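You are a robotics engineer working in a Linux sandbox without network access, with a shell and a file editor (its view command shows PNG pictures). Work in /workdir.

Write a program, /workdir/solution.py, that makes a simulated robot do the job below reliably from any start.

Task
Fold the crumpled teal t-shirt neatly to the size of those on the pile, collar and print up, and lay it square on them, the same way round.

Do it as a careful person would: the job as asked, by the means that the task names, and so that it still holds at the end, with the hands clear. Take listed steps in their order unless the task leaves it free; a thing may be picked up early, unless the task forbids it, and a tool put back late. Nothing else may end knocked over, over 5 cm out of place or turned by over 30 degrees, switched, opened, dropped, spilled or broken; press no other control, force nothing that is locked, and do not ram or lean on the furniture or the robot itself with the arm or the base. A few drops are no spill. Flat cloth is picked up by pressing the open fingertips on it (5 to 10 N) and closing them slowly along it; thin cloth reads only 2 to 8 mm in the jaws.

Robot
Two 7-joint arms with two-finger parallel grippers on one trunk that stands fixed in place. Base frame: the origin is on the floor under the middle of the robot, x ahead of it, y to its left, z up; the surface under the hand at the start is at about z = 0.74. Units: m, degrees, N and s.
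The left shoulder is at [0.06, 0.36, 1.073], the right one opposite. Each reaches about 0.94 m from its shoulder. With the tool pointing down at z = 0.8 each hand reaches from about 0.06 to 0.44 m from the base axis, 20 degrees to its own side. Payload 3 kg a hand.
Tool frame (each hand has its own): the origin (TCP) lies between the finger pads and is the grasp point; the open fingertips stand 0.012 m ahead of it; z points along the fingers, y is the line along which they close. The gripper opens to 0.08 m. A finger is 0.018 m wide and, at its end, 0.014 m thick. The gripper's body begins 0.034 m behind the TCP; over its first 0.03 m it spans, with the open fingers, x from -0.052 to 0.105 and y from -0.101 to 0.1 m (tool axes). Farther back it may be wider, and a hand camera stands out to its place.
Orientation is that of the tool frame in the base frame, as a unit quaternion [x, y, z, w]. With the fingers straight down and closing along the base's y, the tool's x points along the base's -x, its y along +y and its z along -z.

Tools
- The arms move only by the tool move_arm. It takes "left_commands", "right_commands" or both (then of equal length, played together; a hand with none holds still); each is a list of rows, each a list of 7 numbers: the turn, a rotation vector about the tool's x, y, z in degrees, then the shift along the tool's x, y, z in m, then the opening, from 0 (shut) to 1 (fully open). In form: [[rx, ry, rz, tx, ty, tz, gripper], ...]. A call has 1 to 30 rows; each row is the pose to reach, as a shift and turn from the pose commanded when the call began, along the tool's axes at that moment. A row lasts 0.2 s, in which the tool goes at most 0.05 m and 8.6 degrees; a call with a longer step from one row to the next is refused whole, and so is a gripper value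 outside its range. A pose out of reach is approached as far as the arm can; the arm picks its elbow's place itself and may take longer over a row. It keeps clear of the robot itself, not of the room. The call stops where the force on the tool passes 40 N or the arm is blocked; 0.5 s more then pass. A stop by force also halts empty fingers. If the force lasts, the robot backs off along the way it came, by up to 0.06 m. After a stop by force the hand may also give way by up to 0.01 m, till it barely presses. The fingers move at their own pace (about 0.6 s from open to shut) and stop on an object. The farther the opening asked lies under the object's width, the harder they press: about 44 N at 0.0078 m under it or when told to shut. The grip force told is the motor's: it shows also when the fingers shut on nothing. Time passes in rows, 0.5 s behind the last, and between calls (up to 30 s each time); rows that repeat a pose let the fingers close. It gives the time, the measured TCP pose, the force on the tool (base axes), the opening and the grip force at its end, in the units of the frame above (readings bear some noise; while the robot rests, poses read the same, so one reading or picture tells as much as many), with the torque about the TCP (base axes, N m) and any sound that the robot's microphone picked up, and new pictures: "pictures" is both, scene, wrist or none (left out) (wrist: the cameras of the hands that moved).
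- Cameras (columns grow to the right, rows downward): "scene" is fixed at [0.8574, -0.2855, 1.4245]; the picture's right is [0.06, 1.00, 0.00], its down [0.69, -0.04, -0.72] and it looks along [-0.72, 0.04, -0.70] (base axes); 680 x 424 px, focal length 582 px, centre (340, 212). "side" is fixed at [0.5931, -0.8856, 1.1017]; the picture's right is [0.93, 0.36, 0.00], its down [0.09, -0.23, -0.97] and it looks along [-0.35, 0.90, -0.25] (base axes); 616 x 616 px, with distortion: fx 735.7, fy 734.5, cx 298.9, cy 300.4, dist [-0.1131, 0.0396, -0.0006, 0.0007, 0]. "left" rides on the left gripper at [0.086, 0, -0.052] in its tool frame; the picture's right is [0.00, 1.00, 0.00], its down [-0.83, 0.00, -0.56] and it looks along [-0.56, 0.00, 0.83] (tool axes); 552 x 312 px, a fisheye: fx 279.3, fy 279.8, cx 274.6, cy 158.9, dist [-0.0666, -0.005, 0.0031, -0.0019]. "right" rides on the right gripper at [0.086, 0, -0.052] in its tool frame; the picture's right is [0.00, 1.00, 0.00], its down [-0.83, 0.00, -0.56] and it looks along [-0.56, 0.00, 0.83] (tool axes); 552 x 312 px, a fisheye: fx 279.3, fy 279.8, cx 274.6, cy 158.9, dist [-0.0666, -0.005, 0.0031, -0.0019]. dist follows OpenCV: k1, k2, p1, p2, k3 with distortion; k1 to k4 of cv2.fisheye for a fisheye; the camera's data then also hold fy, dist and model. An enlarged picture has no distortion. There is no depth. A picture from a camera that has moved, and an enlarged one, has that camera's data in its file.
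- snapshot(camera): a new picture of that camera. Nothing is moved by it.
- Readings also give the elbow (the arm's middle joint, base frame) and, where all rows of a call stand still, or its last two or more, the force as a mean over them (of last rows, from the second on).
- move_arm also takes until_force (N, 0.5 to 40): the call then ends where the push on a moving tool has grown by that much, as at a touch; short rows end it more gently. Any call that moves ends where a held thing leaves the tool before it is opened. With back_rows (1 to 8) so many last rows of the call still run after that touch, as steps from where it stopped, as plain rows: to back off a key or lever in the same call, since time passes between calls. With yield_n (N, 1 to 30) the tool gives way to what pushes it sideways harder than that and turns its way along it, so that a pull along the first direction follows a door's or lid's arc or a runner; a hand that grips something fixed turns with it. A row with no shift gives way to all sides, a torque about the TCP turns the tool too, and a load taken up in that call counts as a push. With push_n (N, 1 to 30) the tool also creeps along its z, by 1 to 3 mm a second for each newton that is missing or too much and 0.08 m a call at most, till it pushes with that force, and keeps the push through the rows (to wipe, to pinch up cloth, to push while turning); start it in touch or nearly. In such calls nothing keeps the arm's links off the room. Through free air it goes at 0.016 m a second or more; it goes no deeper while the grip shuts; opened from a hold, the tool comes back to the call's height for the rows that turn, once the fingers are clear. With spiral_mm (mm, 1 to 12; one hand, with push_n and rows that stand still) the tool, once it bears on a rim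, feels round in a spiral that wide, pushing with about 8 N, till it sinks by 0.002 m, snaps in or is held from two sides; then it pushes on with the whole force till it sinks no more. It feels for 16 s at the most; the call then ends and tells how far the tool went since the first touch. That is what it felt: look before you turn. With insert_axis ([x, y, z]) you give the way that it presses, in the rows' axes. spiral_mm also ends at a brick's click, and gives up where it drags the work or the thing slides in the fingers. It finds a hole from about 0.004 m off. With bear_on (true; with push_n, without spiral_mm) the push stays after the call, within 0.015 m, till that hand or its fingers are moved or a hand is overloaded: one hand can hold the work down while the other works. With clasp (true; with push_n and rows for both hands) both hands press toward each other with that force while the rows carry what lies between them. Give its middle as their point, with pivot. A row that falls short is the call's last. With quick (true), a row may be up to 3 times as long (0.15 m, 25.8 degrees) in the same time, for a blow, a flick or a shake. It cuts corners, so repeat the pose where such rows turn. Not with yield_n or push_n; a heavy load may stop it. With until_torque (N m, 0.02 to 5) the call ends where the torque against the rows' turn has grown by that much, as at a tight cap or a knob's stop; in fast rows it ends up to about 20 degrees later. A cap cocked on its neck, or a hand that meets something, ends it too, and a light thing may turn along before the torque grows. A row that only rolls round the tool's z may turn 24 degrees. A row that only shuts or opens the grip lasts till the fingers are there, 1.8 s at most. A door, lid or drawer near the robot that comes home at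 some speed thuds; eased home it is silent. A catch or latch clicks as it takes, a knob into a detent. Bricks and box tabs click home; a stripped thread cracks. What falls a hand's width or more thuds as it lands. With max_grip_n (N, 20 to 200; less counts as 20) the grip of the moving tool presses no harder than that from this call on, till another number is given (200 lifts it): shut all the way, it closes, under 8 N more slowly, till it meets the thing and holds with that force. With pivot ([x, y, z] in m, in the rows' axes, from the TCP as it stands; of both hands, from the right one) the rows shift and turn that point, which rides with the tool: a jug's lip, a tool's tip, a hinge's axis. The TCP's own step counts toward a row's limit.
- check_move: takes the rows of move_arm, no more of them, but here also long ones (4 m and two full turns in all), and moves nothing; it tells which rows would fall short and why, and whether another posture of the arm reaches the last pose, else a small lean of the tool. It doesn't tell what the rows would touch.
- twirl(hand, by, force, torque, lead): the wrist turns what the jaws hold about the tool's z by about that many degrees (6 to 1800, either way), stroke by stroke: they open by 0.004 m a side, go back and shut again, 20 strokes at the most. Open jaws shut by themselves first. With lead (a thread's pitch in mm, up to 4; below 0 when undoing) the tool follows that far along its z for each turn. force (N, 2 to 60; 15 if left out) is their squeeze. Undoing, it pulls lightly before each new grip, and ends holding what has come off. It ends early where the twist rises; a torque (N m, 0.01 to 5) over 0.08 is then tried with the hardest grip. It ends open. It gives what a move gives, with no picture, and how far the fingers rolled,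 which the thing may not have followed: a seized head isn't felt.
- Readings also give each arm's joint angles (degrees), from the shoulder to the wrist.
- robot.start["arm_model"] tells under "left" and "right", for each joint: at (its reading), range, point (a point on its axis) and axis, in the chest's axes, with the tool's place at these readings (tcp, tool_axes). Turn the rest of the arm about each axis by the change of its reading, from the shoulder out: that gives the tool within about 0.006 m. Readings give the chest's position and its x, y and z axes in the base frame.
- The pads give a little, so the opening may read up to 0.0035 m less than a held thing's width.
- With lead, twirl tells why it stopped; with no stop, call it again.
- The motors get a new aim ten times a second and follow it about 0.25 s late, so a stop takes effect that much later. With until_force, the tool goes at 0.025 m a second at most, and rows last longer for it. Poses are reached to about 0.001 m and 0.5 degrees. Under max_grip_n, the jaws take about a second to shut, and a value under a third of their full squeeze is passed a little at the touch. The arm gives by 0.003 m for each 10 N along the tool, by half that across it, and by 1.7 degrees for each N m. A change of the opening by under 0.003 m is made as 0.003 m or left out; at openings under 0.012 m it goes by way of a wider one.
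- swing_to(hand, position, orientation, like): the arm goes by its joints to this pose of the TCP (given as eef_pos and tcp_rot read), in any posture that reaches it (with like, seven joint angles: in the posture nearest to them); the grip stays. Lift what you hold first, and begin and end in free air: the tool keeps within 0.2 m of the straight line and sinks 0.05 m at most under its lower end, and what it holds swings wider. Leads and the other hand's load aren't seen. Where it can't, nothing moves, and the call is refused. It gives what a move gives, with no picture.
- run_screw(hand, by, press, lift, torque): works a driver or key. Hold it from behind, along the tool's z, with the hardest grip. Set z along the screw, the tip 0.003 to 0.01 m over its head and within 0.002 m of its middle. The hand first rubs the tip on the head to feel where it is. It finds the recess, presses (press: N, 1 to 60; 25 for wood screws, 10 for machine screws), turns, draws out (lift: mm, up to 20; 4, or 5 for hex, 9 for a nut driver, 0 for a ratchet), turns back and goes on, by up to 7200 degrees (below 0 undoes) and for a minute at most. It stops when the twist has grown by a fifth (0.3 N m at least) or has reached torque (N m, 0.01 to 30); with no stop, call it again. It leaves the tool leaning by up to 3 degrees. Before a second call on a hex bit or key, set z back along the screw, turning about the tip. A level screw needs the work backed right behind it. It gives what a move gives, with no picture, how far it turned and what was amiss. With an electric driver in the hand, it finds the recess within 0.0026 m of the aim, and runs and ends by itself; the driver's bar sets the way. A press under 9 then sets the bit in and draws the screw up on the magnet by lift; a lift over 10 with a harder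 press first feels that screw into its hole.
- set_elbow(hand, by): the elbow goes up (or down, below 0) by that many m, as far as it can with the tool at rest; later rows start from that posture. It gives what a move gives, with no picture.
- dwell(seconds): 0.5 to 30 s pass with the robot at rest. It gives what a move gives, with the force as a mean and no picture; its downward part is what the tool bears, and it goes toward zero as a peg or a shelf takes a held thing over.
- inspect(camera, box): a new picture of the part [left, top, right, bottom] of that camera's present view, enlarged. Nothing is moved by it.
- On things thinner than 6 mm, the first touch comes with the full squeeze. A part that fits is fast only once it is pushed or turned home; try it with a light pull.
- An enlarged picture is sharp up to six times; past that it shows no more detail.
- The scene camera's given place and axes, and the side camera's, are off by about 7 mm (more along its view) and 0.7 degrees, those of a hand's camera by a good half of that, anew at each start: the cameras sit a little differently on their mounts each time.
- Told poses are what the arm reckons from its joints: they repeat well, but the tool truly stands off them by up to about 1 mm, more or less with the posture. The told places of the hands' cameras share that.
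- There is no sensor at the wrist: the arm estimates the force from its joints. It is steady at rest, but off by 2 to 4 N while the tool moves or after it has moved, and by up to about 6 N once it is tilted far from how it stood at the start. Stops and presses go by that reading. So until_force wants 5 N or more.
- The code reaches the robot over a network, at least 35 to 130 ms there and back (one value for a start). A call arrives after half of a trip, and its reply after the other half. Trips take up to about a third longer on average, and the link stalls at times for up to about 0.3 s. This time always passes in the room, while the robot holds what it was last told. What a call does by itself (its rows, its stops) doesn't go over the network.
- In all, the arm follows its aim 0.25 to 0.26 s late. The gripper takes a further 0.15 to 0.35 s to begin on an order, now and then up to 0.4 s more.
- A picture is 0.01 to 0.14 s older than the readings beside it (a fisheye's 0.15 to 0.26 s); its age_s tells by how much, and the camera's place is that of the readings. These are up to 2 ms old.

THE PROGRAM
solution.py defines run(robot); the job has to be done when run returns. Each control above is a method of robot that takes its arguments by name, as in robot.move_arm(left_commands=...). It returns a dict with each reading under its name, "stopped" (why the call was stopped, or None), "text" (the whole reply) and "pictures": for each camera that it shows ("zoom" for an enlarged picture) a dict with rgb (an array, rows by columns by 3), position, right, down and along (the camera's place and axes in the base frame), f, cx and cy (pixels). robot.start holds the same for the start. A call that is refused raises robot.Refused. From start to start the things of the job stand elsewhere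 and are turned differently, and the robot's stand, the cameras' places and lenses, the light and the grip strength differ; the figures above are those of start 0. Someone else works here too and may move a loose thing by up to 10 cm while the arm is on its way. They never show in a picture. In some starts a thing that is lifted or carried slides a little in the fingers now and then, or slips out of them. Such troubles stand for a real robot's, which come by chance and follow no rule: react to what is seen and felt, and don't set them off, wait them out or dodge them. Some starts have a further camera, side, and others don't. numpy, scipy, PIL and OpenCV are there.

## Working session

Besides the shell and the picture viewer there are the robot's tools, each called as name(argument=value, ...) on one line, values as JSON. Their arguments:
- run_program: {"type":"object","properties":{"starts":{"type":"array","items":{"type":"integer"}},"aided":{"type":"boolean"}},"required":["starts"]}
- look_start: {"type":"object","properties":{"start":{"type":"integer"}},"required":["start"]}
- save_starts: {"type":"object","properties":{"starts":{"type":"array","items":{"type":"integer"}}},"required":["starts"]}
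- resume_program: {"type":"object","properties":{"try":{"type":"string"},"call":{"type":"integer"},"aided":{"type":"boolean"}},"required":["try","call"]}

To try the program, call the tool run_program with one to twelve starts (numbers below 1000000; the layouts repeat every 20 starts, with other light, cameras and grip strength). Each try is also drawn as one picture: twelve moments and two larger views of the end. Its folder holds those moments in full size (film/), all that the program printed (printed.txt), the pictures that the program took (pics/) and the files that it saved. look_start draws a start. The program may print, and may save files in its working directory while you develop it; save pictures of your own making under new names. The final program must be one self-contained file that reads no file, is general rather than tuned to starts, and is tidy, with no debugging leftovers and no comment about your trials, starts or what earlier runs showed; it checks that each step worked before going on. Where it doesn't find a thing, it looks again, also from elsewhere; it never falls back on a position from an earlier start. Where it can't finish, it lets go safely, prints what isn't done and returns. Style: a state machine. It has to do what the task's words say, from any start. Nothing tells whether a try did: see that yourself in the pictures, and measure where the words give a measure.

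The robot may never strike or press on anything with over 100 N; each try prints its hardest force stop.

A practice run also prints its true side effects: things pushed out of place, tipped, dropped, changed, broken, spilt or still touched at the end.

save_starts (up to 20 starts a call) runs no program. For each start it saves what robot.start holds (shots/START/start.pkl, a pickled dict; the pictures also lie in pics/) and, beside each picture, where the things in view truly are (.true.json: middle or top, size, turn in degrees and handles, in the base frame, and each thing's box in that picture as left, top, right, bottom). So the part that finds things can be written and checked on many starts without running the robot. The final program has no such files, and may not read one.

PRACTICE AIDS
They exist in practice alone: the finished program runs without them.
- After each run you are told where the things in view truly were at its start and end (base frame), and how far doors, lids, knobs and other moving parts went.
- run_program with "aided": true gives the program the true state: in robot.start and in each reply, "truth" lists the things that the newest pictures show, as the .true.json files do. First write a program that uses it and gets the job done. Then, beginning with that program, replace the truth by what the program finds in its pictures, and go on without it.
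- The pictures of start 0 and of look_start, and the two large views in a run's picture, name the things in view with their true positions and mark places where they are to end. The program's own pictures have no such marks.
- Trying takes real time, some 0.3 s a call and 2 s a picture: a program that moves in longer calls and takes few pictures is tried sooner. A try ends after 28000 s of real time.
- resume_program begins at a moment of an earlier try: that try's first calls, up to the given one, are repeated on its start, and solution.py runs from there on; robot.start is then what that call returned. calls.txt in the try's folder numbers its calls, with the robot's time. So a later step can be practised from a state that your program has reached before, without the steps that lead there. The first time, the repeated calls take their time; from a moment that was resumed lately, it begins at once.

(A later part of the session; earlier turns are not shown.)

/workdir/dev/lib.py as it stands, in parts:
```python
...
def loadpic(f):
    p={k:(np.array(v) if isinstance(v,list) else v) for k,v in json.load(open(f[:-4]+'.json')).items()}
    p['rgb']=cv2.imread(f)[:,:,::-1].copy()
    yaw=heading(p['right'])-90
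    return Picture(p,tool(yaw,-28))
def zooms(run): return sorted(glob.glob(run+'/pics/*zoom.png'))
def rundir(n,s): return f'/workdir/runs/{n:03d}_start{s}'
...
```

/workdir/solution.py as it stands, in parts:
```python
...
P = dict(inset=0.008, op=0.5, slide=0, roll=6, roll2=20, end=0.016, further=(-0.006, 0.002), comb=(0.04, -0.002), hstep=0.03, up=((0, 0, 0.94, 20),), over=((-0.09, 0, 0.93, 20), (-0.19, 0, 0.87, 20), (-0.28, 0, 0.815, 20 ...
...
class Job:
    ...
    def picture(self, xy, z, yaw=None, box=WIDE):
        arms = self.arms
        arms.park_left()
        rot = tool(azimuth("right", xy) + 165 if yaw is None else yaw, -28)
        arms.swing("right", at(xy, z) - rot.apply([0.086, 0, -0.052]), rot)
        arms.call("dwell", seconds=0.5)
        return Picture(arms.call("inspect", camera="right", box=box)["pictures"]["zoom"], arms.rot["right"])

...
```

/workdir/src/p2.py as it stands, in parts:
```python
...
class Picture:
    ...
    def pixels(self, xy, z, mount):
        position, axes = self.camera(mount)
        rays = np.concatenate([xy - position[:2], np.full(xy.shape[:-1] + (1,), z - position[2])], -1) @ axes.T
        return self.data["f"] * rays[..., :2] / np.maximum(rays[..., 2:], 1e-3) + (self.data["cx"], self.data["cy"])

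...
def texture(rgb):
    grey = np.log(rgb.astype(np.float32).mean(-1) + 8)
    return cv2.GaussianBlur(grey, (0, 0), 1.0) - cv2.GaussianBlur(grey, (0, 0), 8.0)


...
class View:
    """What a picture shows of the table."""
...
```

```bash
cd /workdir; cat src/p2.py src/p3.py src/p8.py
```

```text
# ---------------------------------------------------------------- seeing

PIXEL = 0.002
ORIGIN = np.array([0.15, -1.10])
GRID = np.stack(np.meshgrid(ORIGIN[0] + PIXEL * np.arange(460), ORIGIN[1] + PIXEL * np.arange(700), indexing="ij"), -1)
TUB_RIM = TABLE + 0.07
PILE_TOP = TABLE + 0.048
WIDE, NARROW = [96, 5, 456, 305], [116, 5, 436, 285]


def cell(xy):
    """Row and column of a place in the maps."""
    return (np.asarray(xy, float) - ORIGIN) / PIXEL


def sample(field, xy, order=1):
    rc = np.moveaxis(cell(xy), -1, 0)
    return ndimage.map_coordinates(field, rc.reshape(2, -1), order=order, mode="nearest").reshape(rc.shape[1:])


def disc(radius):
    size = 2 * int(round(radius / PIXEL)) + 1
    return cv2.getStructuringElement(cv2.MORPH_ELLIPSE, (size, size))


def opened(mask, radius):
    return cv2.morphologyEx(mask.astype(np.uint8), cv2.MORPH_OPEN, disc(radius)) > 0


def closed(mask, radius):
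    return cv2.morphologyEx(mask.astype(np.uint8), cv2.MORPH_CLOSE, disc(radius)) > 0


def grown(mask, radius):
    return cv2.dilate(mask.astype(np.uint8), disc(radius)) > 0


def area(mask):
    return np.count_nonzero(mask) * PIXEL ** 2


def blobs(mask, least):
    """The connected parts of at least that area, the largest first."""
    count, labels, stats, _ = cv2.connectedComponentsWithStats(mask.astype(np.uint8))
    order = sorted(range(1, count), key=lambda k: -stats[k, cv2.CC_STAT_AREA])
    return [labels == k for k in order if stats[k, cv2.CC_STAT_AREA] * PIXEL ** 2 >= least]


def outline(mask):
    contours, _ = cv2.findContours(mask.astype(np.uint8), cv2.RETR_EXTERNAL, cv2.CHAIN_APPROX_NONE)
    return ORIGIN + PIXEL * max(contours, key=len)[:, 0, ::-1]


def box_around(mask):
    """Centre, heading of the long side (within 90 degrees of x), length and width of the least box."""
    centre, (a, b), angle = cv2.minAreaRect((1000 * outline(mask)).astype(np.float32))
    return np.array(centre) / 1000, wrap(angle if a > b else angle + 90, 180), max(a, b) / 1000, min(a, b) / 1000


def inside_box(centre, angle, length, width):
    return np.all(abs(turned(GRID - centre, -angle)) < (length / 2, width / 2), -1)


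def nearest(points, xy):
    return points[np.argmin(np.linalg.norm(points - xy, axis=-1))]


def diameter(points):
    hull = cv2.convexHull(points.astype(np.float32))[:, 0].astype(float)
    distances = np.linalg.norm(hull[:, None] - hull[None], axis=-1)
    i, j = np.unravel_index(distances.argmax(), distances.shape)
    return hull[i], hull[j]


class Picture:
    """An enlarged picture of the right hand's camera; mount is the camera's shift and turn on the hand."""

    def __init__(self, data, hand_rot):
        self.data = data
        self.told_axes = np.array([data["right"], data["down"], data["along"]], float)
        self.hand = hand_rot

    def camera(self, mount):
        position = np.asarray(self.data["position"]) + self.hand.apply(mount[:3])
        return position, Rot.from_rotvec(self.hand.apply(mount[3:])).apply(self.told_axes)

    def pixels(self, xy, z, mount):
        position, axes = self.camera(mount)
        rays = np.concatenate([xy - position[:2], np.full(xy.shape[:-1] + (1,), z - position[2])], -1) @ axes.T
        return self.data["f"] * rays[..., :2] / np.maximum(rays[..., 2:], 1e-3) + (self.data["cx"], self.data["cy"])

    def places(self, pixels, z, mount):
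        position, axes = self.camera(mount)
        rays = np.c_[(pixels - (self.data["cx"], self.data["cy"])) / self.data["f"], np.ones(len(pixels))] @ axes
        return position[:2] + rays[:, :2] * ((z - position[2]) / rays[:, 2:])

    def from_above(self, z, mount):
        """The picture as a map of the plane at height z, and where that plane is in view."""
        uv = self.pixels(GRID, z, mount).astype(np.float32)
        rgb = cv2.remap(self.data["rgb"], uv[..., 0], uv[..., 1], cv2.INTER_LINEAR)
        position = self.camera(mount)[0]
        rays = np.dstack([GRID - position[:2], np.full(GRID.shape[:2], z - position[2])]) @ self.hand.as_matrix()
        past_fingers = np.arctan2(-rays[..., 0], rays[..., 2]) < np.radians(48.5)
        inside = np.all((uv > 1) & (uv < np.array(self.data["rgb"].shape[1::-1]) - 2), -1)
        return rgb, inside & past_fingers


def texture(rgb):
    grey = np.log(rgb.astype(np.float32).mean(-1) + 8)
    return cv2.GaussianBlur(grey, (0, 0), 1.0) - cv2.GaussianBlur(grey, (0, 0), 8.0)


def calibrate(pictures):
    """The camera's true mount: the one with which the table top looks the same from all sides."""
    mount = np.zeros(6)
    spread = np.array([0.005] * 3 + [np.radians(0.5)] * 3)
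    for _ in range(3):
        maps = [p.from_above(TABLE + 0.001, mount) for p in pictures]
        greys = [np.clip(128 + 700 * texture(rgb), 0, 255).astype(np.uint8) for rgb, _ in maps]
        matches = []
        for k in range(1, len(pictures)):
            shared = ~grown(~(maps[0][1] & maps[k][1]), 0.03)
            here = cv2.goodFeaturesToTrack(greys[0], 500, 0.003, 14, mask=shared.astype(np.uint8))
            if here is None:
                continue
            there, found, _ = cv2.calcOpticalFlowPyrLK(greys[0], greys[k], here, None, winSize=(35, 35), maxLevel=2)
            again, _, _ = cv2.calcOpticalFlowPyrLK(greys[k], greys[0], there, None, winSize=(35, 35), maxLevel=2)
            good = (found[:, 0] > 0) & (np.linalg.norm(again - here, axis=-1)[:, 0] < 0.5)
            matches.append((k, *(pictures[i].pixels(ORIGIN + PIXEL * p[good, 0, ::-1], TABLE + 0.001, mount)
                                 for i, p in ((0, here), (k, there)))))

        def misfit(scaled):
            gaps = [pictures[0].places(a, TABLE + 0.001, scaled * spread)
                    - pictures[k].places(b, TABLE + 0.001, scaled * spread) for k, a, b in matches]
            return np.concatenate([g.ravel() / 0.001 for g in gaps] + [scaled] * 2)

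        scaled = mount / spread
        for tolerance in (20, 8, 4, 2, 1, 1):
            gaps = misfit(scaled)
            slopes = np.stack([(misfit(scaled + step) - gaps) / 0.01 for step in 0.01 * np.eye(6)], -1)
            weights = 1 / np.hypot(1, gaps / tolerance)
            weights[-12:] = 1
            scaled -= np.linalg.lstsq(slopes * weights[:, None], gaps * weights, rcond=None)[0]
        mount = scaled * spread
    log("mount", mount[:3] * 1000, np.degrees(mount[3:]), [len(m[1]) for m in matches], float(np.mean(abs(misfit(scaled)) < 1.5)))  #D
    return mount


def channels(rgb):
    return np.moveaxis(cv2.GaussianBlur(rgb.astype(np.float32), (0, 0), 0.7) + 1, -1, 0)


def greenish(rgb):
    """Where the picture is green or teal, and how blue it is there."""
    r, g, b = channels(rgb)
    return (g > 1.15 * r) & (g > 14), (b - r) / np.maximum(g - r, 1)


def teal_threshold(rgb, seen):
    """The blueness that parts the teal cloth from the green mat."""
    green, blueness = greenish(rgb)
    values = np.clip(blueness[opened(green & seen, 0.006)], -0.3, 1.3)
    threshold = 0.6
    for _ in range(5):
        low, high = values[values < threshold], values[values >= threshold]
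        if min(len(low), len(high)) < 500:
            break
        threshold = 0.45 * np.median(low) + 0.55 * np.median(high)
    return threshold


def print_on(rgb, mask):
    """The white and yellow of the print on a piece of cloth."""
    r, g, b = channels(rgb)
    cloth = np.median(r[mask] / g[mask])
    return mask & (r / g > 0.45 * cloth + 0.52) & (g > np.median(g[mask])) & (g > 0.62 * r)


def find_tub(rgb, seen):
    """Box around the pale tub, in a map at the height of its rim. Glare on the wood is pale too,
    but only the tub has a sharp outline all round."""
    r, g, b = channels(rgb)
    paleness = np.where(g < 1.1 * r, b / r, 0)
    slope = ndimage.maximum_filter(ndimage.gaussian_gradient_magnitude(paleness, 1.0), 5)
    best, sharpest = None, 0.02
    for threshold in np.arange(0.5, 0.86, 0.04):
        pale = ndimage.binary_fill_holes(opened(seen & (paleness > threshold), 0.002))
        for blob in blobs(opened(pale, 0.02), 0.025):
            box = box_around(blob)
            if 0.14 < box[3] < 0.30 and box[2] < 0.38 and area(blob) > 0.85 * box[2] * box[3]:
                sharpness = np.percentile(sample(slope, outline(blob)), 30) + 0.01 * area(blob) / (box[2] * box[3])
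                if sharpness > sharpest:
                    best, sharpest = box, sharpness
    return best


class View:
    """What a picture shows of the table."""

    def __init__(self, picture, mount, threshold):
        self.picture, self.mount, self.threshold = picture, mount, threshold

    def cloth(self, z, ignore=False):
        """The map at height z, where it is in view, and the pieces of teal cloth in it, print included."""
        rgb, seen = self.picture.from_above(z, self.mount)
        green, blueness = greenish(rgb)
        teal = opened(seen & green & (blueness > self.threshold) & np.logical_not(ignore), 0.002)
        return rgb, seen, blobs(ndimage.binary_fill_holes(closed(teal, 0.002)), 0.008)

    def tub(self):
        return find_tub(*self.picture.from_above(TUB_RIM, self.mount))


# ---------------------------------------------------------------- the shirt's pattern

# Points of the flat shirt: distance from the hem, and from the middle line towards one side.
HEM_CORNER, SLEEVE_TIP, SHOULDER_SEAM = (0.0, 0.16), (0.33, 0.243), (0.392, 0.126)
NECK_POINT, DAISY = (0.438, 0.052), (0.308, 0.0)
HALF_PATTERN = np.array([HEM_CORNER, (0.258, 0.159), (0.252, 0.197), SLEEVE_TIP, (0.364, 0.185), SHOULDER_SEAM,
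                         (0.424, 0.066), NECK_POINT, (0.426, 0.0)])
PATTERN = np.concatenate([HALF_PATTERN, HALF_PATTERN[-2::-1] * (1, -1)])
MIDDLE = np.array([0.22, 0.0])


def densified(polygon, step):
    return np.concatenate([np.linspace(a, b, max(1, round(np.linalg.norm(b - a) / step)), endpoint=False)
                           for a, b in zip(polygon, np.roll(polygon, -1, 0))])


EDGE = densified(PATTERN, 0.008)
PATTERN_AREA = cv2.contourArea(PATTERN.astype(np.float32))


def painted(polygon, coarse=1):
    canvas = np.zeros((GRID.shape[0] // coarse, GRID.shape[1] // coarse), np.uint8)
    return cv2.fillPoly(canvas, [np.round(cell(polygon)[:, ::-1] / coarse * 16).astype(np.int32)], 1, shift=4)


class Shape:
    """The pattern as it lies on the table: x, y and heading of its middle, its stretch in length and
    width and, if it is folded once, the heading of the fold's normal and its distance from the middle."""

    def __init__(self, values):
        self.values = np.array(values, float)
        self.centre, self.angle, self.stretch = self.values[:2], wrap(self.values[2]), self.values[3:5]
        self.flat = len(values) == 5
        self.match = 0.0

    def unfolded(self, points):
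        return self.centre + turned((np.asarray(points) - MIDDLE) * self.stretch, self.angle)

    def beyond_fold(self, xy):
        if self.flat:
            return np.full(np.shape(xy)[:-1], -1.0)
        return (xy - self.centre) @ direction(self.values[5]) - self.values[6]

    def place(self, points):
        xy = self.unfolded(points)
        if self.flat:
            return xy
        return xy - 2 * np.maximum(self.beyond_fold(xy), 0)[..., None] * direction(self.values[5])

    def layers(self, coarse=1):
        xy = self.unfolded(EDGE)
        if self.flat:
            return [painted(xy, coarse)]
        beyond, normal = self.beyond_fold(xy)[:, None], direction(self.values[5])
        return [painted(xy - np.maximum(beyond, 0) * normal, coarse),
                painted(xy - (beyond + np.maximum(beyond, 0)) * normal, coarse)]

    def overlap(self, mask, coarse):
        layers = self.layers(coarse)
        cover = layers[0] | layers[-1]
        return cv2.countNonZero(cover & mask) / cv2.countNonZero(cover | mask)

    def corner(self, edge, point, outward, inset):
        """A place just inside the silhouette's corner at that point of the pattern, and its outward heading."""
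        expected = self.place(point)
        out = unit(self.place(point + 0.001 * np.asarray(outward)) - expected)
        distance = np.linalg.norm(edge - expected, axis=1)
        near = edge[distance < max(0.045, distance.min() + 0.025)]
        reach = near @ out
        return near[reach > reach.max() - 0.003].mean(0) - inset * out, heading(out)

    def single(self, point, margin):
        """Whether no other layer of the shirt comes that near to this point of the pattern."""
        if self.flat:
            return True
        other = self.layers()[int(self.beyond_fold(self.unfolded(point)) < 0)]
        return not sample(grown(other, margin), self.place(point), 0)

    def wearers_left(self, white):
        """The side (1 or -1) of the pattern that is the wearer's left, or None if the print can't tell."""
        spots = DAISY + np.array([r * direction(a) for r in (0.015, 0.026) for a in range(0, 360, 30)])
        xy = self.unfolded(spots)
        layers = self.layers()
        for index in range(len(layers)):
            clear = (self.beyond_fold(xy) > 0) == index
            if not self.flat:
                clear &= ~sample(grown(layers[1 - index], 0.008), self.place(spots), 0)
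            if clear.mean() > 0.2:
                front_up = sample(grown(white, 0.012), self.place(spots)[clear], 0).mean() > 0.3
                return (-1 if front_up else 1) * (-1 if index else 1)
        return None


def coarse_mask(mask, coarse):
    return np.ascontiguousarray(mask[::coarse, ::coarse]).astype(np.uint8)


def refine_shape(mask, start):
    """The shape near the given one that covers the silhouette best."""
    small = coarse_mask(mask, 2)
    steps = np.array([0.015, 0.015, 6, 0.03, 0.03, 4, 0.015])[:len(start)]

    def cost(values):
        return -Shape(values).overlap(small, 2) + 1.5 * np.sum((values[3:5] - 1) ** 2)

    best = np.array(start, float)
    for size in (1.0, 0.5):
        best = optimize.minimize(cost, best, method="Nelder-Mead", options={
            "initial_simplex": np.vstack([best, best + size * np.diag(steps)]), "maxfev": 220}).x
    shape = Shape(best)
    shape.match = -cost(best)
    return shape


def fit_shape(mask):
    """The flat or once folded pattern that best explains a silhouette."""
    small = coarse_mask(mask, 4)
    centre = GRID[mask].mean(0)

    def best_of(starts, count):
        chosen = []
        for start in sorted(starts, key=lambda s: -Shape(s).overlap(small, 4)):
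            if len(chosen) < count and all(abs(wrap(start[2] - c[2])) > 25 or start[5:6] != c[5:6] for c in chosen):
                chosen.append(start)
        return max((refine_shape(mask, start) for start in chosen), key=lambda shape: shape.match)

    flat = best_of([[*centre, angle, 1, 1] for angle in range(0, 360, 8)], 3)
    if flat.match > 0.94:
        return flat
    edge = outline(mask)
    hull = cv2.approxPolyDP(cv2.convexHull(edge.astype(np.float32)), 0.02, True)[:, 0].astype(float)
    sides = sorted(zip(hull, np.roll(hull, -1, 0)), key=lambda side: -np.linalg.norm(side[0] - side[1]))
    starts = []
    for a, b in sides[:3]:
        along = unit(b - a)
        normal = turned(along, 90) * np.sign(turned(along, 90) @ (a - centre))
        rim = np.percentile(edge @ normal, 85)
        for angle in range(0, 360, 9):
            for depth in np.arange(0, 0.18, 0.015):
                middle = (centre @ along) * along + (rim - depth) * normal
                starts.append([*middle, angle, 1, 1, heading(normal), depth])
    folded = best_of(starts, 10)
    return folded if folded.match > flat.match + 0.035 else flat



class Packet:
    """A folded shirt seen from above: the middle and size of its outline and the heading of its collar,
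    which lies opposite the print."""

    def __init__(self, mask, white):
        self.centre, angle, a, b = box_around(mask)
        self.edge = outline(mask)
        self.print_up = area(white) > 0.0015
        self.print_at = GRID[white].mean(0) if self.print_up else self.centre
        opposite = heading(self.centre - self.print_at) if self.print_up else angle
        quarters = round(wrap(opposite - angle) / 90)
        self.angle = wrap(angle + 90 * quarters)
        self.size = np.array((b, a) if quarters % 2 else (a, b))
        self.fill = area(mask) / (a * b)
        self.top = self.peak = None
        self.white = area(white)  #D

    def local(self, xy):
        """Places in the packet's own axes: towards the collar, and to the left of that."""
        return turned(xy - self.centre, -self.angle)

    def measure_height(self, views, levels):
        steps = np.arange(-0.12, 0.12, PIXEL)
        local = np.stack(np.meshgrid(steps, steps, indexing="ij"), -1)
        heights = relief(views, self.centre + turned(local, self.angle), levels)
        self.top, self.peak = np.percentile(heights[np.all(abs(local) < self.size / 2 - 0.028, -1)], (50, 97))

    def __repr__(self): return f"c{self.centre.round(3).tolist()} a{self.angle:.1f} {self.size[0]:.3f}x{self.size[1]:.3f} fill{self.fill:.2f} print{self.local(self.print_at).round(3).tolist()} w{1e4*self.white:.0f} h{self.top or 0:.3f},{self.peak or 0:.3f}"  #D
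import base64  #D
def _plain(v): return ("obj", type(v).__name__, v.__dict__) if type(v).__name__ in ("Shape", "Packet") else v  #D
def remember(job, state): pickle.dump((job.arms.n, state.__name__, {k: _plain(v) for k, v in job.__dict__.items() if k != "arms"}), open("states.pkl", "ab"))  #D
def resume(job):  #D
    key = f"{job.arms.reading['time_s']:.1f}"  #D
    if key not in RESUME: return None  #D
    job.arms.n, name, values = pickle.loads(base64.b64decode(RESUME[key]))  #D
    for k, v in values.items():  #D
        if isinstance(v, tuple) and len(v) == 3 and isinstance(v[0], str) and v[0] == "obj":  #D
            o = object.__new__(globals()[v[1]]); o.__dict__.update(v[2]); v = o  #D
        setattr(job, k, v)  #D
    log("mount", job.mount[:3] * 1000, np.degrees(job.mount[3:]))  #D
    return getattr(job, name)  #D
RESUME = {}; STOP = lambda job, name: False  #D
P = {}  #D
def closeups(job):  #D
    c = job.pile.centre; ims = []  #D
    for off, z, yaw, pitch in (((0.0, 0.33), 0.93, 90 + 180, 28), ((0.30, 0.0), 0.93, 180, 36)):  #D
        try:  #D
            rot = tool(yaw, pitch - 14) if yaw == 180 else tool(-90, pitch)  #D
            job.arms.swing("right", at(c + off, z + 0.03) - rot.apply([0.086, 0, -0.052]), rot); job.arms.call("dwell", seconds=0.5)  #D
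            job.arms.call("inspect", camera="right", box=[176, 60, 376, 260])  #D
        except Setback as s: log("closeup failed", str(s))  #D
```

```bash
cd /workdir/dev; cat lib.py fin.py folds.py summ.py lg.sh pick.py all.py; ls ../runs | tail -20
```

```text
import sys, os, json, glob, numpy as np, cv2
sys.path.insert(0,'/workdir/dev')
from tile import tile
_cwd=os.getcwd(); os.chdir('/tmp')
exec(''.join(open(f).read() for f in sorted(glob.glob('/workdir/src/p*.py'))))
os.chdir(_cwd)
def log(*a):
    if VERB: print(*[np.round(v,3).tolist() if isinstance(v,(np.ndarray,float)) else v for v in a])
VERB=True
def loadpic(f):
    p={k:(np.array(v) if isinstance(v,list) else v) for k,v in json.load(open(f[:-4]+'.json')).items()}
    p['rgb']=cv2.imread(f)[:,:,::-1].copy()
    yaw=heading(p['right'])-90
    return Picture(p,tool(yaw,-28))
def zooms(run): return sorted(glob.glob(run+'/pics/*zoom.png'))
def rundir(n,s): return f'/workdir/runs/{n:03d}_start{s}'
def px(xy): return tuple(int(round(v)) for v in cell(xy)[::-1])
def crop(im,x0,x1,y0,y1):
    a,b=cell([x0,y0]).astype(int),cell([x1,y1]).astype(int); return np.ascontiguousarray(im[a[0]:b[0],a[1]:b[1]])
# fin.py runs(comma) [w] [cols]: end views and true end measures
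from lib import *
import lib; lib.VERB=False
from sheet import mount_of
import re
w=int(sys.argv[2]) if len(sys.argv)>2 else 300; cols=int(sys.argv[3]) if len(sys.argv)>3 else 4; what=sys.argv[4] if len(sys.argv)>4 else 'pt12'
ims=[]
def ortho(f,m,c,a,z,txt):
    P=loadpic(f); s=np.linspace(-0.15,0.15,w); g=c+turned(np.stack(np.meshgrid(-s,-s,indexing='ij'),-1),a)
    uv=P.pixels(g,z,m).astype(np.float32); im=cv2.remap(P.data['rgb'][:,:,::-1],uv[...,0],uv[...,1],cv2.INTER_CUBIC).copy()
    k=w/0.3; cv2.rectangle(im,(int(w/2-k*0.088),int(w/2-k*0.107)),(int(w/2+k*0.088),int(w/2+k*0.107)),(255,255,255),1)
    cv2.putText(im,txt,(3,12),0,0.42,(255,255,255),1); return im
def pose(l):
    g=re.search(r'c(\[.*?\]) a(\S+)',l); return np.array(eval(g[1])),float(g[2])
for n in sys.argv[1].split(','):
  for d in sorted(glob.glob(f'/workdir/runs/{int(n):03d}_*'),key=lambda d:int(d.split('start')[1])):
    m=mount_of(d); s=d.split('start')[1]; Z=zooms(d); k=-1; T=None; pk=pl=pile=None; TP=[]
    for l in open(d+'/log.txt'):
        if '] inspect' in l: k+=1
        if l.startswith('truth {'): T=json.loads(l[6:])
        if l.startswith('pile '): pile=pose(l)
        if l.startswith('truthpile') and '0.777]' in l: TP.append(np.array(eval(l[10:l.index(']')+1]))[:2])
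        if l.startswith('packet '): pk=(k,pose(l),T,l.strip())
        if l.startswith('placed '): pl=(k,T,l.strip())
    if not pl: print(n,s,'not placed'); continue
    def loc(T,c,a):
        if not T: return ''
        f=lambda p:(1000*turned(np.array(p)[...,:2]-c,-a)).round().astype(int).tolist()
        return f"mid{f(T['centre'])} neck{f(T['neck'])} hem{f(T['own_corners'][:2])} corners{f(T['corners'])} top{T['top_z']}"
    print(f'{n}/{s}',pk[3][7:],'\n   before',loc(pk[2],*pk[1]),'\n   after ',loc(pl[1],*pile),'pile',*[(1000*turned(t-pile[0],-pile[1])).round().astype(int).tolist() for t in TP[:1]+TP[-1:]])
    if 'p' in what: ims.append(ortho(Z[pk[0]],m,*pk[1],0.765,f'{n}/{s} packet'))
    if 't' in what: ims.append(ortho(Z[pl[0]],m,*pile,0.808,f'{n}/{s} placed'))
    for j in (1,2):
        if str(j) in what and pl[0]+j<len(Z): ims.append(cv2.resize(cv2.imread(Z[pl[0]+j]),(w,w),interpolation=cv2.INTER_AREA))
tile(ims,cols,'/workdir/dev/t.png')
# folds.py runs(comma) [w] [cols]: strip and packet per try
from lib import *
import lib; lib.VERB=False
from sheet import mount_of
import re
w=int(sys.argv[2]) if len(sys.argv)>2 else 250; cols=int(sys.argv[3]) if len(sys.argv)>3 else 6
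ims=[]
def ortho(f,m,c,a,z,txt):
    P=loadpic(f); s=np.linspace(-0.135,0.135,w); g=c+turned(np.stack(np.meshgrid(-s,-s,indexing='ij'),-1),a)
    uv=P.pixels(g,z,m).astype(np.float32); im=cv2.remap(P.data['rgb'][:,:,::-1],uv[...,0],uv[...,1],cv2.INTER_CUBIC).copy()
    cv2.putText(im,txt,(3,12),0,0.42,(255,255,255),1); return im
for n in sys.argv[1].split(','):
  for d in sorted(glob.glob(f'/workdir/runs/{int(n):03d}_*'),key=lambda d:int(d.split('start')[1])):
    m=mount_of(d); s=d.split('start')[1]; Z=zooms(d); k=-1; T=None; out=''
    for l in open(d+'/log.txt'):
        if '] inspect' in l: k+=1
        if l.startswith('truth {'): T=json.loads(l[6:])
        def tips(c,a): return (1000*turned(np.array(T['own_corners'])[2:,:2]-c,-a)).round().astype(int).tolist() if T else ''
        if l.startswith('strip '):
            g=re.match(r'strip (\[.*?\]) (\S+) (\S+) (\S+)',l); c=np.array(eval(g[1])); a=float(g[2])
            out=f"{n}/{s} strip {g[3]}x{g[4]} top{T and T['top_z']} tips{tips(c,a)}"
            P=loadpic(Z[k]); e=turned(outline(View(P,m,teal_threshold(*P.from_above(TABLE,m))).cloth(0.75)[2][0])-c,-a)
            out+=' edges'+str([[int(1000*f(e[abs(e[:,0]-v)<0.004,1])) for f in (np.max,np.min)] for v in (-0.18,0,0.15)])+(f" neck{1000*turned(np.array(T['neck'][:2])-c,-a)[1]:.0f}" if T else '')
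            ims.append(ortho(Z[k],m,c+0.11*direction(a),a,0.75,f'{n}/{s} strip'))
        if l.startswith('packet '):
            g=re.search(r'c(\[.*?\]) a(\S+) (.*)',l); c=np.array(eval(g[1])); a=float(g[2])
            nk=(1000*turned(np.array(T['neck'])[:2]-c,-a)).round().astype(int).tolist() if T else ''
            print(out,'| packet',g[3],f"top{T and T['top_z']} tips{tips(c,a)} neck{nk}")
            ims.append(ortho(Z[k],m,c,a,0.765,f'{n}/{s} packet'))
tile(ims,cols,'/workdir/dev/t.png')
import sys,glob,re
n=int(sys.argv[1]); pat=sys.argv[2] if len(sys.argv)>2 else 'XXX'
for d in sorted(glob.glob(f'/workdir/runs/{n:03d}_*'),key=lambda d:int(d.split('start')[1])):
    o=[]; call=0
    for l in open(d+'/log.txt'):
        l=l.rstrip(); m=re.match(r'\s+\[(\d+)\]',l)
        if m: call=m.group(1)
        if l.startswith('lay '): o.append(l.split()[1])
        elif l.startswith('== ') and l[3:] not in('assess','lay','survey','park_tub'): o.append(l[3:]+'@'+str(call))
        elif l.startswith('variant'): o.append('v'+l[8:])
        elif l.startswith(('SETB','Trace')): o.append('!'+l[8:50]+'@'+str(call))
        elif 'stopped' in l: o.append('<'+re.sub(r'.*stopped in row \d+ ','',l)[:45]+'>')
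        elif re.match(pat,l): o.append('{'+l+'}')
    print(d.split('start')[1]+':',' '.join(o))
#!/bin/bash
# lg.sh run [regex]: log without plain calls
for d in /workdir/runs/$(printf %03d $1)_*; do echo "## $(basename $d)"; grep -vE '^truth|^mount|^== (assess|lay)|^assess' $d/log.txt | awk '/^   \[/{ if ($0 ~ /stopped|refus/) print; last=$1; next} {print last, $0}' | grep -E "${2:-.}" | cut -c1-200; done
# pick.py run regex(before|after state) w cols [box]: looks that follow given log lines
from lib import *
import lib; lib.VERB=False
from sheet import mount_of
import re
def looks(d):
    """[(file, last step before, first step after)]"""
    Z=zooms(d); out=[]; last=''; k=0
    for l in open(d+'/log.txt'):
        step=l.split()[1] if l.startswith('lay ') else l[3:].strip() if l.startswith('== ') and l[3:].strip() not in('assess','lay') else None
        if l.startswith('SETB'): step='SETBACK'
        if step:
            if out and out[-1][2] is None: out[-1][2]=step
            if not l.startswith('== ') or step=='streak': last=step
            if l.startswith('== '): cur=step
        if l.startswith(('fold ','half ','tow ')): last=cur
        if '] inspect' in l:
            if k<len(Z): out.append([Z[k],last,None])
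            k+=1
    return out
if __name__=='__main__':
    n=int(sys.argv[1]); w=int(sys.argv[3]); cols=int(sys.argv[4]); box=eval(sys.argv[5]) if len(sys.argv)>5 else (0.25,0.82,-0.46,0.10)
    z=float(sys.argv[6]) if len(sys.argv)>6 else 0.746
    ims=[]
    for d in sorted(glob.glob(f'/workdir/runs/{n:03d}_*'),key=lambda d:int(d.split('start')[1])):
        m=mount_of(d); s=d.split('start')[1]
        for f,a,b in looks(d):
            if re.search(sys.argv[2],f'{s}:{a}>{b}'):
                P=loadpic(f); q=(box[3]-box[2])/w
                g=np.stack(np.meshgrid(np.arange(box[0],box[1],q),np.arange(box[2],box[3],q),indexing='ij'),-1)
                uv=P.pixels(g,z,m).astype(np.float32); im=cv2.remap(P.data['rgb'][:,:,::-1],uv[...,0],uv[...,1],cv2.INTER_CUBIC).copy()
                cv2.putText(im,f'{s}:{os.path.basename(f)[:3]} {a}>{b}',(3,12),0,0.42,(255,255,255),1); ims.append(im)
    tile(ims[:int(os.environ.get('N',48))],cols,'/workdir/dev/t.png')
# all.py runs(comma) w cols [box] [z] [slice]: all looks of these runs
from lib import *
import lib; lib.VERB=False
from sheet import mount_of
w=int(sys.argv[2]); cols=int(sys.argv[3]); box=eval(sys.argv[4]) if len(sys.argv)>4 and sys.argv[4] else (0.25,0.84,-0.46,0.12)
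z=float(sys.argv[5]) if len(sys.argv)>5 else 0.746; sl=eval('slice(%s)'%sys.argv[6].replace(':',',')) if len(sys.argv)>6 else slice(None)
ims=[]
for n in sys.argv[1].split(','):
  for d in sorted(glob.glob(f'/workdir/runs/{int(n):03d}_*'),key=lambda d:int(d.split('start')[1])):
    m=mount_of(d); s=d.split('start')[1]
    for f in zooms(d)[sl]:
        P=loadpic(f); q=(box[3]-box[2])/w; b=box; zz=z
        if P.data['position'][1]<-0.55:
            c=P.data['position']; h=(box[1]-box[0])/2; k=(box[3]-box[2])/2; b=(c[0]-h,c[0]+h,c[1]-k,c[1]+k); zz=0.795
        g=np.stack(np.meshgrid(b[0]+q*np.arange(int((box[1]-box[0])/q)),b[2]+q*np.arange(w),indexing='ij'),-1)
        uv=P.pixels(g,zz,m).astype(np.float32); im=cv2.remap(P.data['rgb'][:,:,::-1],uv[...,0],uv[...,1],cv2.INTER_CUBIC).copy()
        cv2.putText(im,f'{n}/{s}:{os.path.basename(f)[:3]}',(3,12),0,0.42,(255,255,255),1); ims.append(im)
tile(ims,cols,'/workdir/dev/t.png')
024_start19
024_start2
024_start3
024_start6
024_start8
024_start9
025_start0
026_start18
027_start0
028_start18
029_start18
030_start18
031_start18
032_start18
033_start18
034_start18
035_start18
036_start18
037_start18
038_start18
```

```bash
cd /workdir; grep -n "relief" -r src dev/*.py dev/src_038 | head; tail -5 src/p2.py; cat dev/sheet.py | head -40
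```

```text
src/p3.py:172:        heights = relief(views, self.centre + turned(local, self.angle), levels)
        return rgb, seen, blobs(ndimage.binary_fill_holes(closed(teal, 0.002)), 0.008)

    def tub(self):
        return find_tub(*self.picture.from_above(TUB_RIM, self.mount))

# sheet.py run starts first last [width] [cols]: ortho crops of the looks
from lib import *
import lib; lib.VERB=False
import re
def mount_of(d):
    for l in open(d+'/log.txt'):
        if l.startswith('mount'):
            a=re.findall(r'\[([^\]]*)\]',l); return np.r_[np.array(eval(a[0]))/1000,np.radians(eval(a[1]))]
    return np.zeros(6)
if __name__=='__main__':
    n=int(sys.argv[1]); S=sorted(int(d.split('start')[1]) for d in glob.glob(f'/workdir/runs/{n:03d}_*')) if sys.argv[2]=='all' else eval(sys.argv[2]+',')
    sl=eval('slice(%s)'%sys.argv[3].replace(':',',')); w=int(sys.argv[4]); cols=int(sys.argv[5])
    box=eval(sys.argv[6]) if len(sys.argv)>6 else (0.22,0.82,-0.52,0.16)
    ims=[]
    for s in S:
        d=rundir(n,s); m=mount_of(d)
        for f in zooms(d)[sl]:
            im=crop(loadpic(f).from_above(0.746,m)[0][:,:,::-1],*box)
            im=cv2.resize(im,(w,w*im.shape[0]//im.shape[1]),interpolation=cv2.INTER_CUBIC)
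            cv2.putText(im,f'{s}:{os.path.basename(f)[:3]}',(3,12),0,0.45,(255,255,255),1); ims.append(im)
    tile(ims,cols,'/workdir/dev/t.png')
```

```bash
cd /workdir; ls -lt dev/*.py /tmp/*.py 2>/dev/null | head; grep -ln "sweep\|stereo\|levels" dev/*.py /tmp/*.py solution.py 2>/dev/null; ls -l src; diff src/p2.py dev/src_038/p2.py; diff src/p1.py dev/src_038/p1.py; diff src/p3.py dev/src_038/p3.py
```

```text
-rw-r--r-- 1 agent agent  292 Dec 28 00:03 dev/t5.py
-rw-r--r-- 1 agent agent 2067 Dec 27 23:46 dev/folds.py
-rw-r--r-- 1 agent agent 2304 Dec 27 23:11 dev/fin.py
-rw-r--r-- 1 agent agent 1214 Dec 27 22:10 dev/all.py
-rw-r--r-- 1 agent agent 1758 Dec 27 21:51 dev/mk.py
-rw-r--r-- 1 agent agent 1806 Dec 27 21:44 dev/pick.py
-rw-r--r-- 1 agent agent  810 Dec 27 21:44 dev/summ.py
-rw-r--r-- 1 agent agent  818 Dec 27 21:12 dev/t4.py
-rw-r--r-- 1 agent agent 1652 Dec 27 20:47 dev/t3.py
-rw-r--r-- 1 agent agent 1097 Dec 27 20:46 dev/sheet.py
total 68
-rw-r--r-- 1 agent agent 12868 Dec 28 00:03 p1.py
-rw-r--r-- 1 agent agent  9129 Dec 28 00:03 p2.py
-rw-r--r-- 1 agent agent  8027 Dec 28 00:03 p3.py
-rw-r--r-- 1 agent agent  1438 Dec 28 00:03 p8.py
-rw-r--r-- 1 agent agent 24727 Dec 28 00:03 p9.py
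8c8
< PILE_TOP = TABLE + 0.048
---
> PILE_TOP = TABLE + 0.046
31,34d30
< class OutOfSight(Setback):
<     """The shirt is nowhere on the table."""
< 
< 
250c246
<     def pinch(self, picks, opening, surface=TABLE, elbow_out=None):
---
>     def pinch(self, picks, opening, surface=TABLE, elbow_out=None, slide=None):
273a270,271
>         if slide is not None:
>             self.move({h: [(self.pos[h] + at(slide, 0), None, 0.15)] for h in picks}, step=0.004)
152c152
<     def __init__(self, mask, white):
---
>     def __init__(self, rgb, mask):
154,155c154,155
<         self.edge = outline(mask)
<         self.print_up = area(white) > 0.0015
---
>         white = print_on(rgb, mask)
>         self.print_up = area(white) > 0.0008
160c160
<         self.size = np.array((b, a) if quarters % 2 else (a, b))
---
>         self.length, self.width = (b, a) if quarters % 2 else (a, b)
162,163d161
<         self.top = self.peak = None
<         self.white = area(white)  #D
165,175c163
<     def local(self, xy):
<         """Places in the packet's own axes: towards the collar, and to the left of that."""
<         return turned(xy - self.centre, -self.angle)
< 
<     def measure_height(self, views, levels):
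<         steps = np.arange(-0.12, 0.12, PIXEL)
<         local = np.stack(np.meshgrid(steps, steps, indexing="ij"), -1)
<         heights = relief(views, self.centre + turned(local, self.angle), levels)
<         self.top, self.peak = np.percentile(heights[np.all(abs(local) < self.size / 2 - 0.028, -1)], (50, 97))
< 
<     def __repr__(self): return f"c{self.centre.round(3).tolist()} a{self.angle:.1f} {self.size[0]:.3f}x{self.size[1]:.3f} fill{self.fill:.2f} print{self.local(self.print_at).round(3).tolist()} w{1e4*self.white:.0f} h{self.top or 0:.3f},{self.peak or 0:.3f}"  #D
---
>     def __repr__(self): return f"c{self.centre.round(3).tolist()} a{self.angle:.1f} {self.length:.3f}x{self.width:.3f} fill{self.fill:.2f} print{turned(self.print_at-self.centre,-self.angle).round(3).tolist()}"  #D
```

```bash
cd /workdir; cat >> src/p2.py <<'EOF'

def relief(views, places, levels):
    """The heights, out of these levels, at which two views of these places look most alike."""
    def smooth(field):
        return cv2.GaussianBlur(field, (0, 0), 5.0)

    textures, likeness = [texture(view.picture.data["rgb"]) for view in views], []
    for z in levels:
        a, b = (cv2.remap(grain, view.picture.pixels(places, z, view.mount).astype(np.float32), None, cv2.INTER_LINEAR)
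                for grain, view in zip(textures, views))
        likeness.append(smooth(a * b) / np.sqrt(smooth(a * a) * smooth(b * b) + 1e-12))
    return levels[np.argmax(likeness, 0)]

EOF
cd dev; python3 mk.py -- 'P.update(accept=1)' 'STOP=lambda j,n: j.arms.n>420'; python3 - <<'EOF'
import ast;ast.parse(open('/workdir/solution.py').read())
EOF
python3 -m pyflakes ../solution.py 2>/dev/null | head; python3 - <<'EOF'
from lib import *
Z=zooms(rundir(24,2)); print(len(Z)); P=loadpic(Z[0]); print(P.data['rgb'].shape,P.data['f'])
m=np.zeros(6); v=[View(loadpic(z),m,0.6) for z in Z[:2]]
s=np.arange(-0.12,0.12,0.002); g=np.stack(np.meshgrid(s,s,indexing='ij'),-1)+(0.5,-0.4)
import time;t=time.time();h=relief(v,g,np.arange(0.72,0.8,0.002)); print(time.time()-t,np.percentile(h,(10,50,90)))
EOF
```

```text
15
(552, 552, 3) 289.3
0.065826416015625 [0.72  0.72  0.732]
```

run_program(starts=[0,1,2,3,4,5,6,7,8,9,15,19], aided=true)

```text
start 0: the program ran to its end; ended at 822 s after 431 calls; force stops 0; side effects: none; picture: runs/039_start0/film.png
truly, at the start (base frame, m): teal t-shirt middle [0.447, -0.359, 0.772], its own corners (two of the hem, then the upper outer ends) [[0.526, -0.354, 0.741], [0.454, -0.363, 0.741], [0.398, -0.261, 0.741], [0.502, -0.436, 0.741]], the middle of its top edge [0.363, -0.337, 0.745], 20% lying open; washing tub middle [0.595, -0.02, 0.775], turned 17.0 degrees
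truly, at the end (base frame, m): teal t-shirt middle [0.473, -0.776, 0.802], its own corners (two of the hem, then the upper outer ends) [[0.551, -0.738, 0.797], [0.551, -0.811, 0.799], [0.487, -0.768, 0.812], [0.471, -0.707, 0.796]], the middle of its top edge [0.582, -0.776, 0.789], 28% lying open; folded t-shirt middle [0.487, -0.78, 0.777], turned -88.0 degrees; folded t-shirt middle [0.497, -0.776, 0.756], turned -91.0 degrees; pile board middle [0.492, -0.775, 0.743], turned -90.0 degrees; washing tub middle [0.881, -0.617, 0.775], turned -90.0 degrees
Not done: the tub is not back in its place

start 1: the program ran to its end; ended at 804 s after 432 calls; force stops 0; side effects: none; picture: runs/039_start1/film.png
truly, at the start (base frame, m): teal t-shirt middle [0.447, -0.359, 0.772], its own corners (two of the hem, then the upper outer ends) [[0.526, -0.354, 0.741], [0.454, -0.363, 0.741], [0.398, -0.261, 0.741], [0.502, -0.436, 0.741]], the middle of its top edge [0.363, -0.337, 0.745], 20% lying open; washing tub middle [0.61, -0.013, 0.775], turned -6.0 degrees; folded t-shirt middle [0.416, -0.768, 0.777], turned -86.0 degrees; folded t-shirt middle [0.428, -0.761, 0.756], turned -88.0 degrees; pile board middle [0.421, -0.763, 0.743], turned -87.0 degrees
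truly, at the end (base frame, m): teal t-shirt middle [0.646, -0.086, 0.755], its own corners (two of the hem, then the upper outer ends) [[0.606, -0.032, 0.745], [0.682, -0.031, 0.748], [0.697, -0.053, 0.749], [0.601, -0.098, 0.758]], the middle of its top edge [0.594, 0.018, 0.742], 28% lying open
Not done: the shirt does not lie neatly folded on the pile; the tub is not back in its place

start 2: the program ran to its end; ended at 480 s after 251 calls; force stops 0; side effects: none; picture: runs/039_start2/film.png
truly, at the start (base frame, m): teal t-shirt middle [0.447, -0.259, 0.772], its own corners (two of the hem, then the upper outer ends) [[0.526, -0.254, 0.741], [0.454, -0.263, 0.741], [0.398, -0.161, 0.741], [0.502, -0.336, 0.741]], the middle of its top edge [0.363, -0.237, 0.745], 20% lying open; folded t-shirt middle [0.463, -0.678, 0.777], turned -91.0 degrees; folded t-shirt middle [0.473, -0.676, 0.756], turned -93.0 degrees; pile board middle [0.468, -0.673, 0.743], turned -92.0 degrees; washing tub middle [0.636, 0.079, 0.775], turned -14.0 degrees
truly, at the end (base frame, m): teal t-shirt middle [0.446, -0.651, 0.8], its own corners (two of the hem, then the upper outer ends) [[0.52, -0.617, 0.792], [0.516, -0.698, 0.8], [0.445, -0.704, 0.8], [0.456, -0.591, 0.797]], the middle of its top edge [0.558, -0.642, 0.789], 27% lying open; washing tub middle [0.639, 0.081, 0.775], turned -14.0 degrees
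Done.

start 3: the program ran to its end; ended at 701 s after 359 calls; force stops 0; side effects: none; picture: runs/039_start3/film.png
truly, at the start (base frame, m): teal t-shirt middle [0.497, -0.359, 0.772], its own corners (two of the hem, then the upper outer ends) [[0.576, -0.354, 0.741], [0.504, -0.363, 0.741], [0.448, -0.261, 0.741], [0.552, -0.436, 0.741]], the middle of its top edge [0.413, -0.337, 0.745], 20% lying open; folded t-shirt middle [0.472, -0.759, 0.777], turned -114.0 degrees; folded t-shirt middle [0.481, -0.754, 0.756], turned -116.0 degrees; pile board middle [0.478, -0.757, 0.743], turned -115.0 degrees; washing tub middle [0.667, -0.022, 0.775], turned 6.0 degrees
truly, at the end (base frame, m): teal t-shirt middle [0.462, -0.747, 0.803], its own corners (two of the hem, then the upper outer ends) [[0.56, -0.743, 0.796], [0.513, -0.816, 0.795], [0.425, -0.824, 0.807], [0.471, -0.701, 0.802]], the middle of its top edge [0.559, -0.789, 0.789], 27% lying open; washing tub middle [0.669, -0.022, 0.775], turned 6.0 degrees
Done.

start 4: the program ran to its end; ended at 387 s after 200 calls; force stops 0; side effects: none; picture: runs/039_start4/film.png
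truly, at the start (base frame, m): teal t-shirt middle [0.447, -0.359, 0.772], its own corners (two of the hem, then the upper outer ends) [[0.526, -0.354, 0.741], [0.454, -0.363, 0.741], [0.398, -0.261, 0.741], [0.502, -0.436, 0.741]], the middle of its top edge [0.363, -0.337, 0.745], 20% lying open; washing tub middle [0.626, -0.029, 0.775], turned 18.0 degrees; folded t-shirt middle [0.473, -0.751, 0.777], turned -96.0 degrees
truly, at the end (base frame, m): teal t-shirt middle [0.458, -0.683, 0.784], its own corners (two of the hem, then the upper outer ends) [[0.476, -0.55, 0.752], [0.545, -0.64, 0.771], [0.499, -0.735, 0.818], [0.421, -0.572, 0.759]], the middle of its top edge [0.558, -0.732, 0.792], 35% lying open; washing tub middle [0.629, -0.026, 0.775], turned 17.0 degrees
Done.

start 5: the program ran to its end; ended at 620 s after 325 calls; force stops 0; side effects: none; picture: runs/039_start5/film.png
truly, at the start (base frame, m): teal t-shirt middle [0.497, -0.409, 0.772], its own corners (two of the hem, then the upper outer ends) [[0.576, -0.404, 0.741], [0.504, -0.413, 0.741], [0.448, -0.311, 0.741], [0.552, -0.486, 0.741]], the middle of its top edge [0.413, -0.387, 0.745], 20% lying open; folded t-shirt middle [0.554, -0.811, 0.777], turned -90.0 degrees; folded t-shirt middle [0.564, -0.808, 0.756], turned -92.0 degrees
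truly, at the end (base frame, m): teal t-shirt middle [0.544, -0.798, 0.803], its own corners (two of the hem, then the upper outer ends) [[0.631, -0.766, 0.795], [0.625, -0.87, 0.794], [0.544, -0.775, 0.804], [0.568, -0.734, 0.807]], the middle of its top edge [0.64, -0.82, 0.789], 27% lying open; washing tub middle [0.717, -0.052, 0.775], turned 11.0 degrees
Done.

start 6: the program ran to its end; ended at 395 s after 212 calls; force stops 0; side effects: none; picture: runs/039_start6/film.png
truly, at the start (base frame, m): teal t-shirt middle [0.547, -0.409, 0.772], its own corners (two of the hem, then the upper outer ends) [[0.626, -0.404, 0.741], [0.554, -0.413, 0.741], [0.498, -0.311, 0.741], [0.602, -0.486, 0.741]], the middle of its top edge [0.463, -0.387, 0.745], 20% lying open; washing tub middle [0.744, -0.051, 0.775], turned -9.0 degrees
truly, at the end (base frame, m): teal t-shirt middle [0.586, -0.813, 0.805], its own corners (two of the hem, then the upper outer ends) [[0.666, -0.764, 0.794], [0.657, -0.856, 0.796], [0.609, -0.851, 0.806], [0.597, -0.749, 0.805]], the middle of its top edge [0.679, -0.831, 0.789], 26% lying open; washing tub middle [0.747, -0.051, 0.775], turned -10.0 degrees
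Done.

start 7: the program ran to its end; ended at 822 s after 422 calls; force stops 0; side effects: none; picture: runs/039_start7/film.png
truly, at the start (base frame, m): teal t-shirt middle [0.497, -0.309, 0.772], its own corners (two of the hem, then the upper outer ends) [[0.576, -0.304, 0.741], [0.504, -0.313, 0.741], [0.448, -0.211, 0.741], [0.552, -0.386, 0.741]], the middle of its top edge [0.413, -0.287, 0.745], 20% lying open; folded t-shirt middle [0.518, -0.696, 0.777], turned -80.0 degrees; folded t-shirt middle [0.529, -0.685, 0.756], turned -83.0 degrees; pile board middle [0.523, -0.691, 0.743], turned -82.0 degrees; washing tub middle [0.652, 0.052, 0.775], turned -9.0 degrees
truly, at the end (base frame, m): teal t-shirt middle [0.539, -0.261, 0.753], its own corners (two of the hem, then the upper outer ends) [[0.46, -0.036, 0.742], [0.522, -0.251, 0.741], [0.567, -0.447, 0.763], [0.436, -0.166, 0.746]], the middle of its top edge [0.511, -0.391, 0.742], 44% lying open
Not done: the shirt does not lie neatly folded on the pile; the tub is not back in its place

start 8: the program ran to its end; ended at 740 s after 387 calls; force stops 0; side effects: none; picture: runs/039_start8/film.png
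truly, at the start (base frame, m): teal t-shirt middle [0.453, -0.291, 0.772], its own corners (two of the hem, then the upper outer ends) [[0.374, -0.295, 0.741], [0.446, -0.286, 0.741], [0.503, -0.389, 0.741], [0.398, -0.214, 0.741]], the middle of its top edge [0.537, -0.313, 0.745], 20% lying open; folded t-shirt middle [0.477, -0.704, 0.777], turned -58.0 degrees; folded t-shirt middle [0.483, -0.699, 0.756], turned -61.0 degrees; pile board middle [0.479, -0.698, 0.743], turned -60.0 degrees; washing tub middle [0.613, 0.027, 0.775], turned -6.0 degrees
truly, at the end (base frame, m): teal t-shirt middle [0.485, -0.159, 0.749], its own corners (two of the hem, then the upper outer ends) [[0.382, -0.384, 0.742], [0.345, -0.098, 0.742], [0.432, 0.058, 0.746], [0.708, -0.237, 0.753]], the middle of its top edge [0.513, -0.074, 0.775], 66% lying open; washing tub middle [0.622, 0.028, 0.775], turned -6.0 degrees
Not done: the shirt does not lie neatly folded on the pile

start 9: the program ran to its end; ended at 669 s after 344 calls; force stops 0; side effects: none; picture: runs/039_start9/film.png
truly, at the start (base frame, m): teal t-shirt middle [0.447, -0.309, 0.772], its own corners (two of the hem, then the upper outer ends) [[0.526, -0.304, 0.741], [0.454, -0.313, 0.741], [0.398, -0.211, 0.741], [0.502, -0.386, 0.741]], the middle of its top edge [0.363, -0.287, 0.745], 20% lying open; washing tub middle [0.616, 0.018, 0.775], turned 17.0 degrees; folded t-shirt middle [0.502, -0.736, 0.777], turned -67.0 degrees; folded t-shirt middle [0.509, -0.729, 0.756], turned -69.0 degrees; pile board middle [0.505, -0.73, 0.743], turned -68.0 degrees
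truly, at the end (base frame, m): teal t-shirt middle [0.49, -0.73, 0.804], its own corners (two of the hem, then the upper outer ends) [[0.561, -0.677, 0.798], [0.579, -0.744, 0.804], [0.484, -0.718, 0.793], [0.467, -0.679, 0.803]], the middle of its top edge [0.585, -0.696, 0.79], 25% lying open; washing tub middle [0.614, 0.018, 0.775], turned 18.0 degrees
Done.

start 15: the program ran to its end; ended at 476 s after 238 calls; force stops 0; side effects: none; picture: runs/039_start15/film.png
truly, at the start (base frame, m): teal t-shirt middle [0.447, -0.309, 0.772], its own corners (two of the hem, then the upper outer ends) [[0.526, -0.304, 0.741], [0.454, -0.313, 0.741], [0.398, -0.211, 0.741], [0.502, -0.386, 0.741]], the middle of its top edge [0.363, -0.287, 0.745], 20% lying open; washing tub middle [0.606, 0.033, 0.775], turned -4.0 degrees; folded t-shirt middle [0.461, -0.7, 0.777], turned -111.0 degrees; folded t-shirt middle [0.47, -0.697, 0.756], turned -114.0 degrees; pile board middle [0.467, -0.698, 0.743], turned -112.0 degrees
truly, at the end (base frame, m): teal t-shirt middle [0.456, -0.698, 0.8], its own corners (two of the hem, then the upper outer ends) [[0.54, -0.712, 0.794], [0.507, -0.786, 0.797], [0.474, -0.696, 0.8], [0.483, -0.598, 0.788]], the middle of its top edge [0.557, -0.746, 0.789], 29% lying open; washing tub middle [0.613, 0.035, 0.775], turned -4.0 degrees
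Done.

start 19: the program ran to its end; ended at 819 s after 423 calls; force stops 0; side effects: none; picture: runs/039_start19/film.png
truly, at the start (base frame, m): teal t-shirt middle [0.503, -0.441, 0.772], its own corners (two of the hem, then the upper outer ends) [[0.424, -0.445, 0.741], [0.496, -0.436, 0.741], [0.553, -0.539, 0.741], [0.448, -0.364, 0.741]], the middle of its top edge [0.587, -0.463, 0.745], 20% lying open; washing tub middle [0.672, -0.119, 0.775], turned 9.0 degrees
truly, at the end (base frame, m): teal t-shirt middle [0.552, -0.157, 0.745], its own corners (two of the hem, then the upper outer ends) [[0.351, -0.329, 0.742], [0.362, -0.054, 0.741], [0.646, -0.058, 0.755], [0.692, -0.379, 0.744]], the middle of its top edge [0.745, -0.127, 0.742], 88% lying open
Not done: the shirt does not lie neatly folded on the pile; the tub is not back in its place
```

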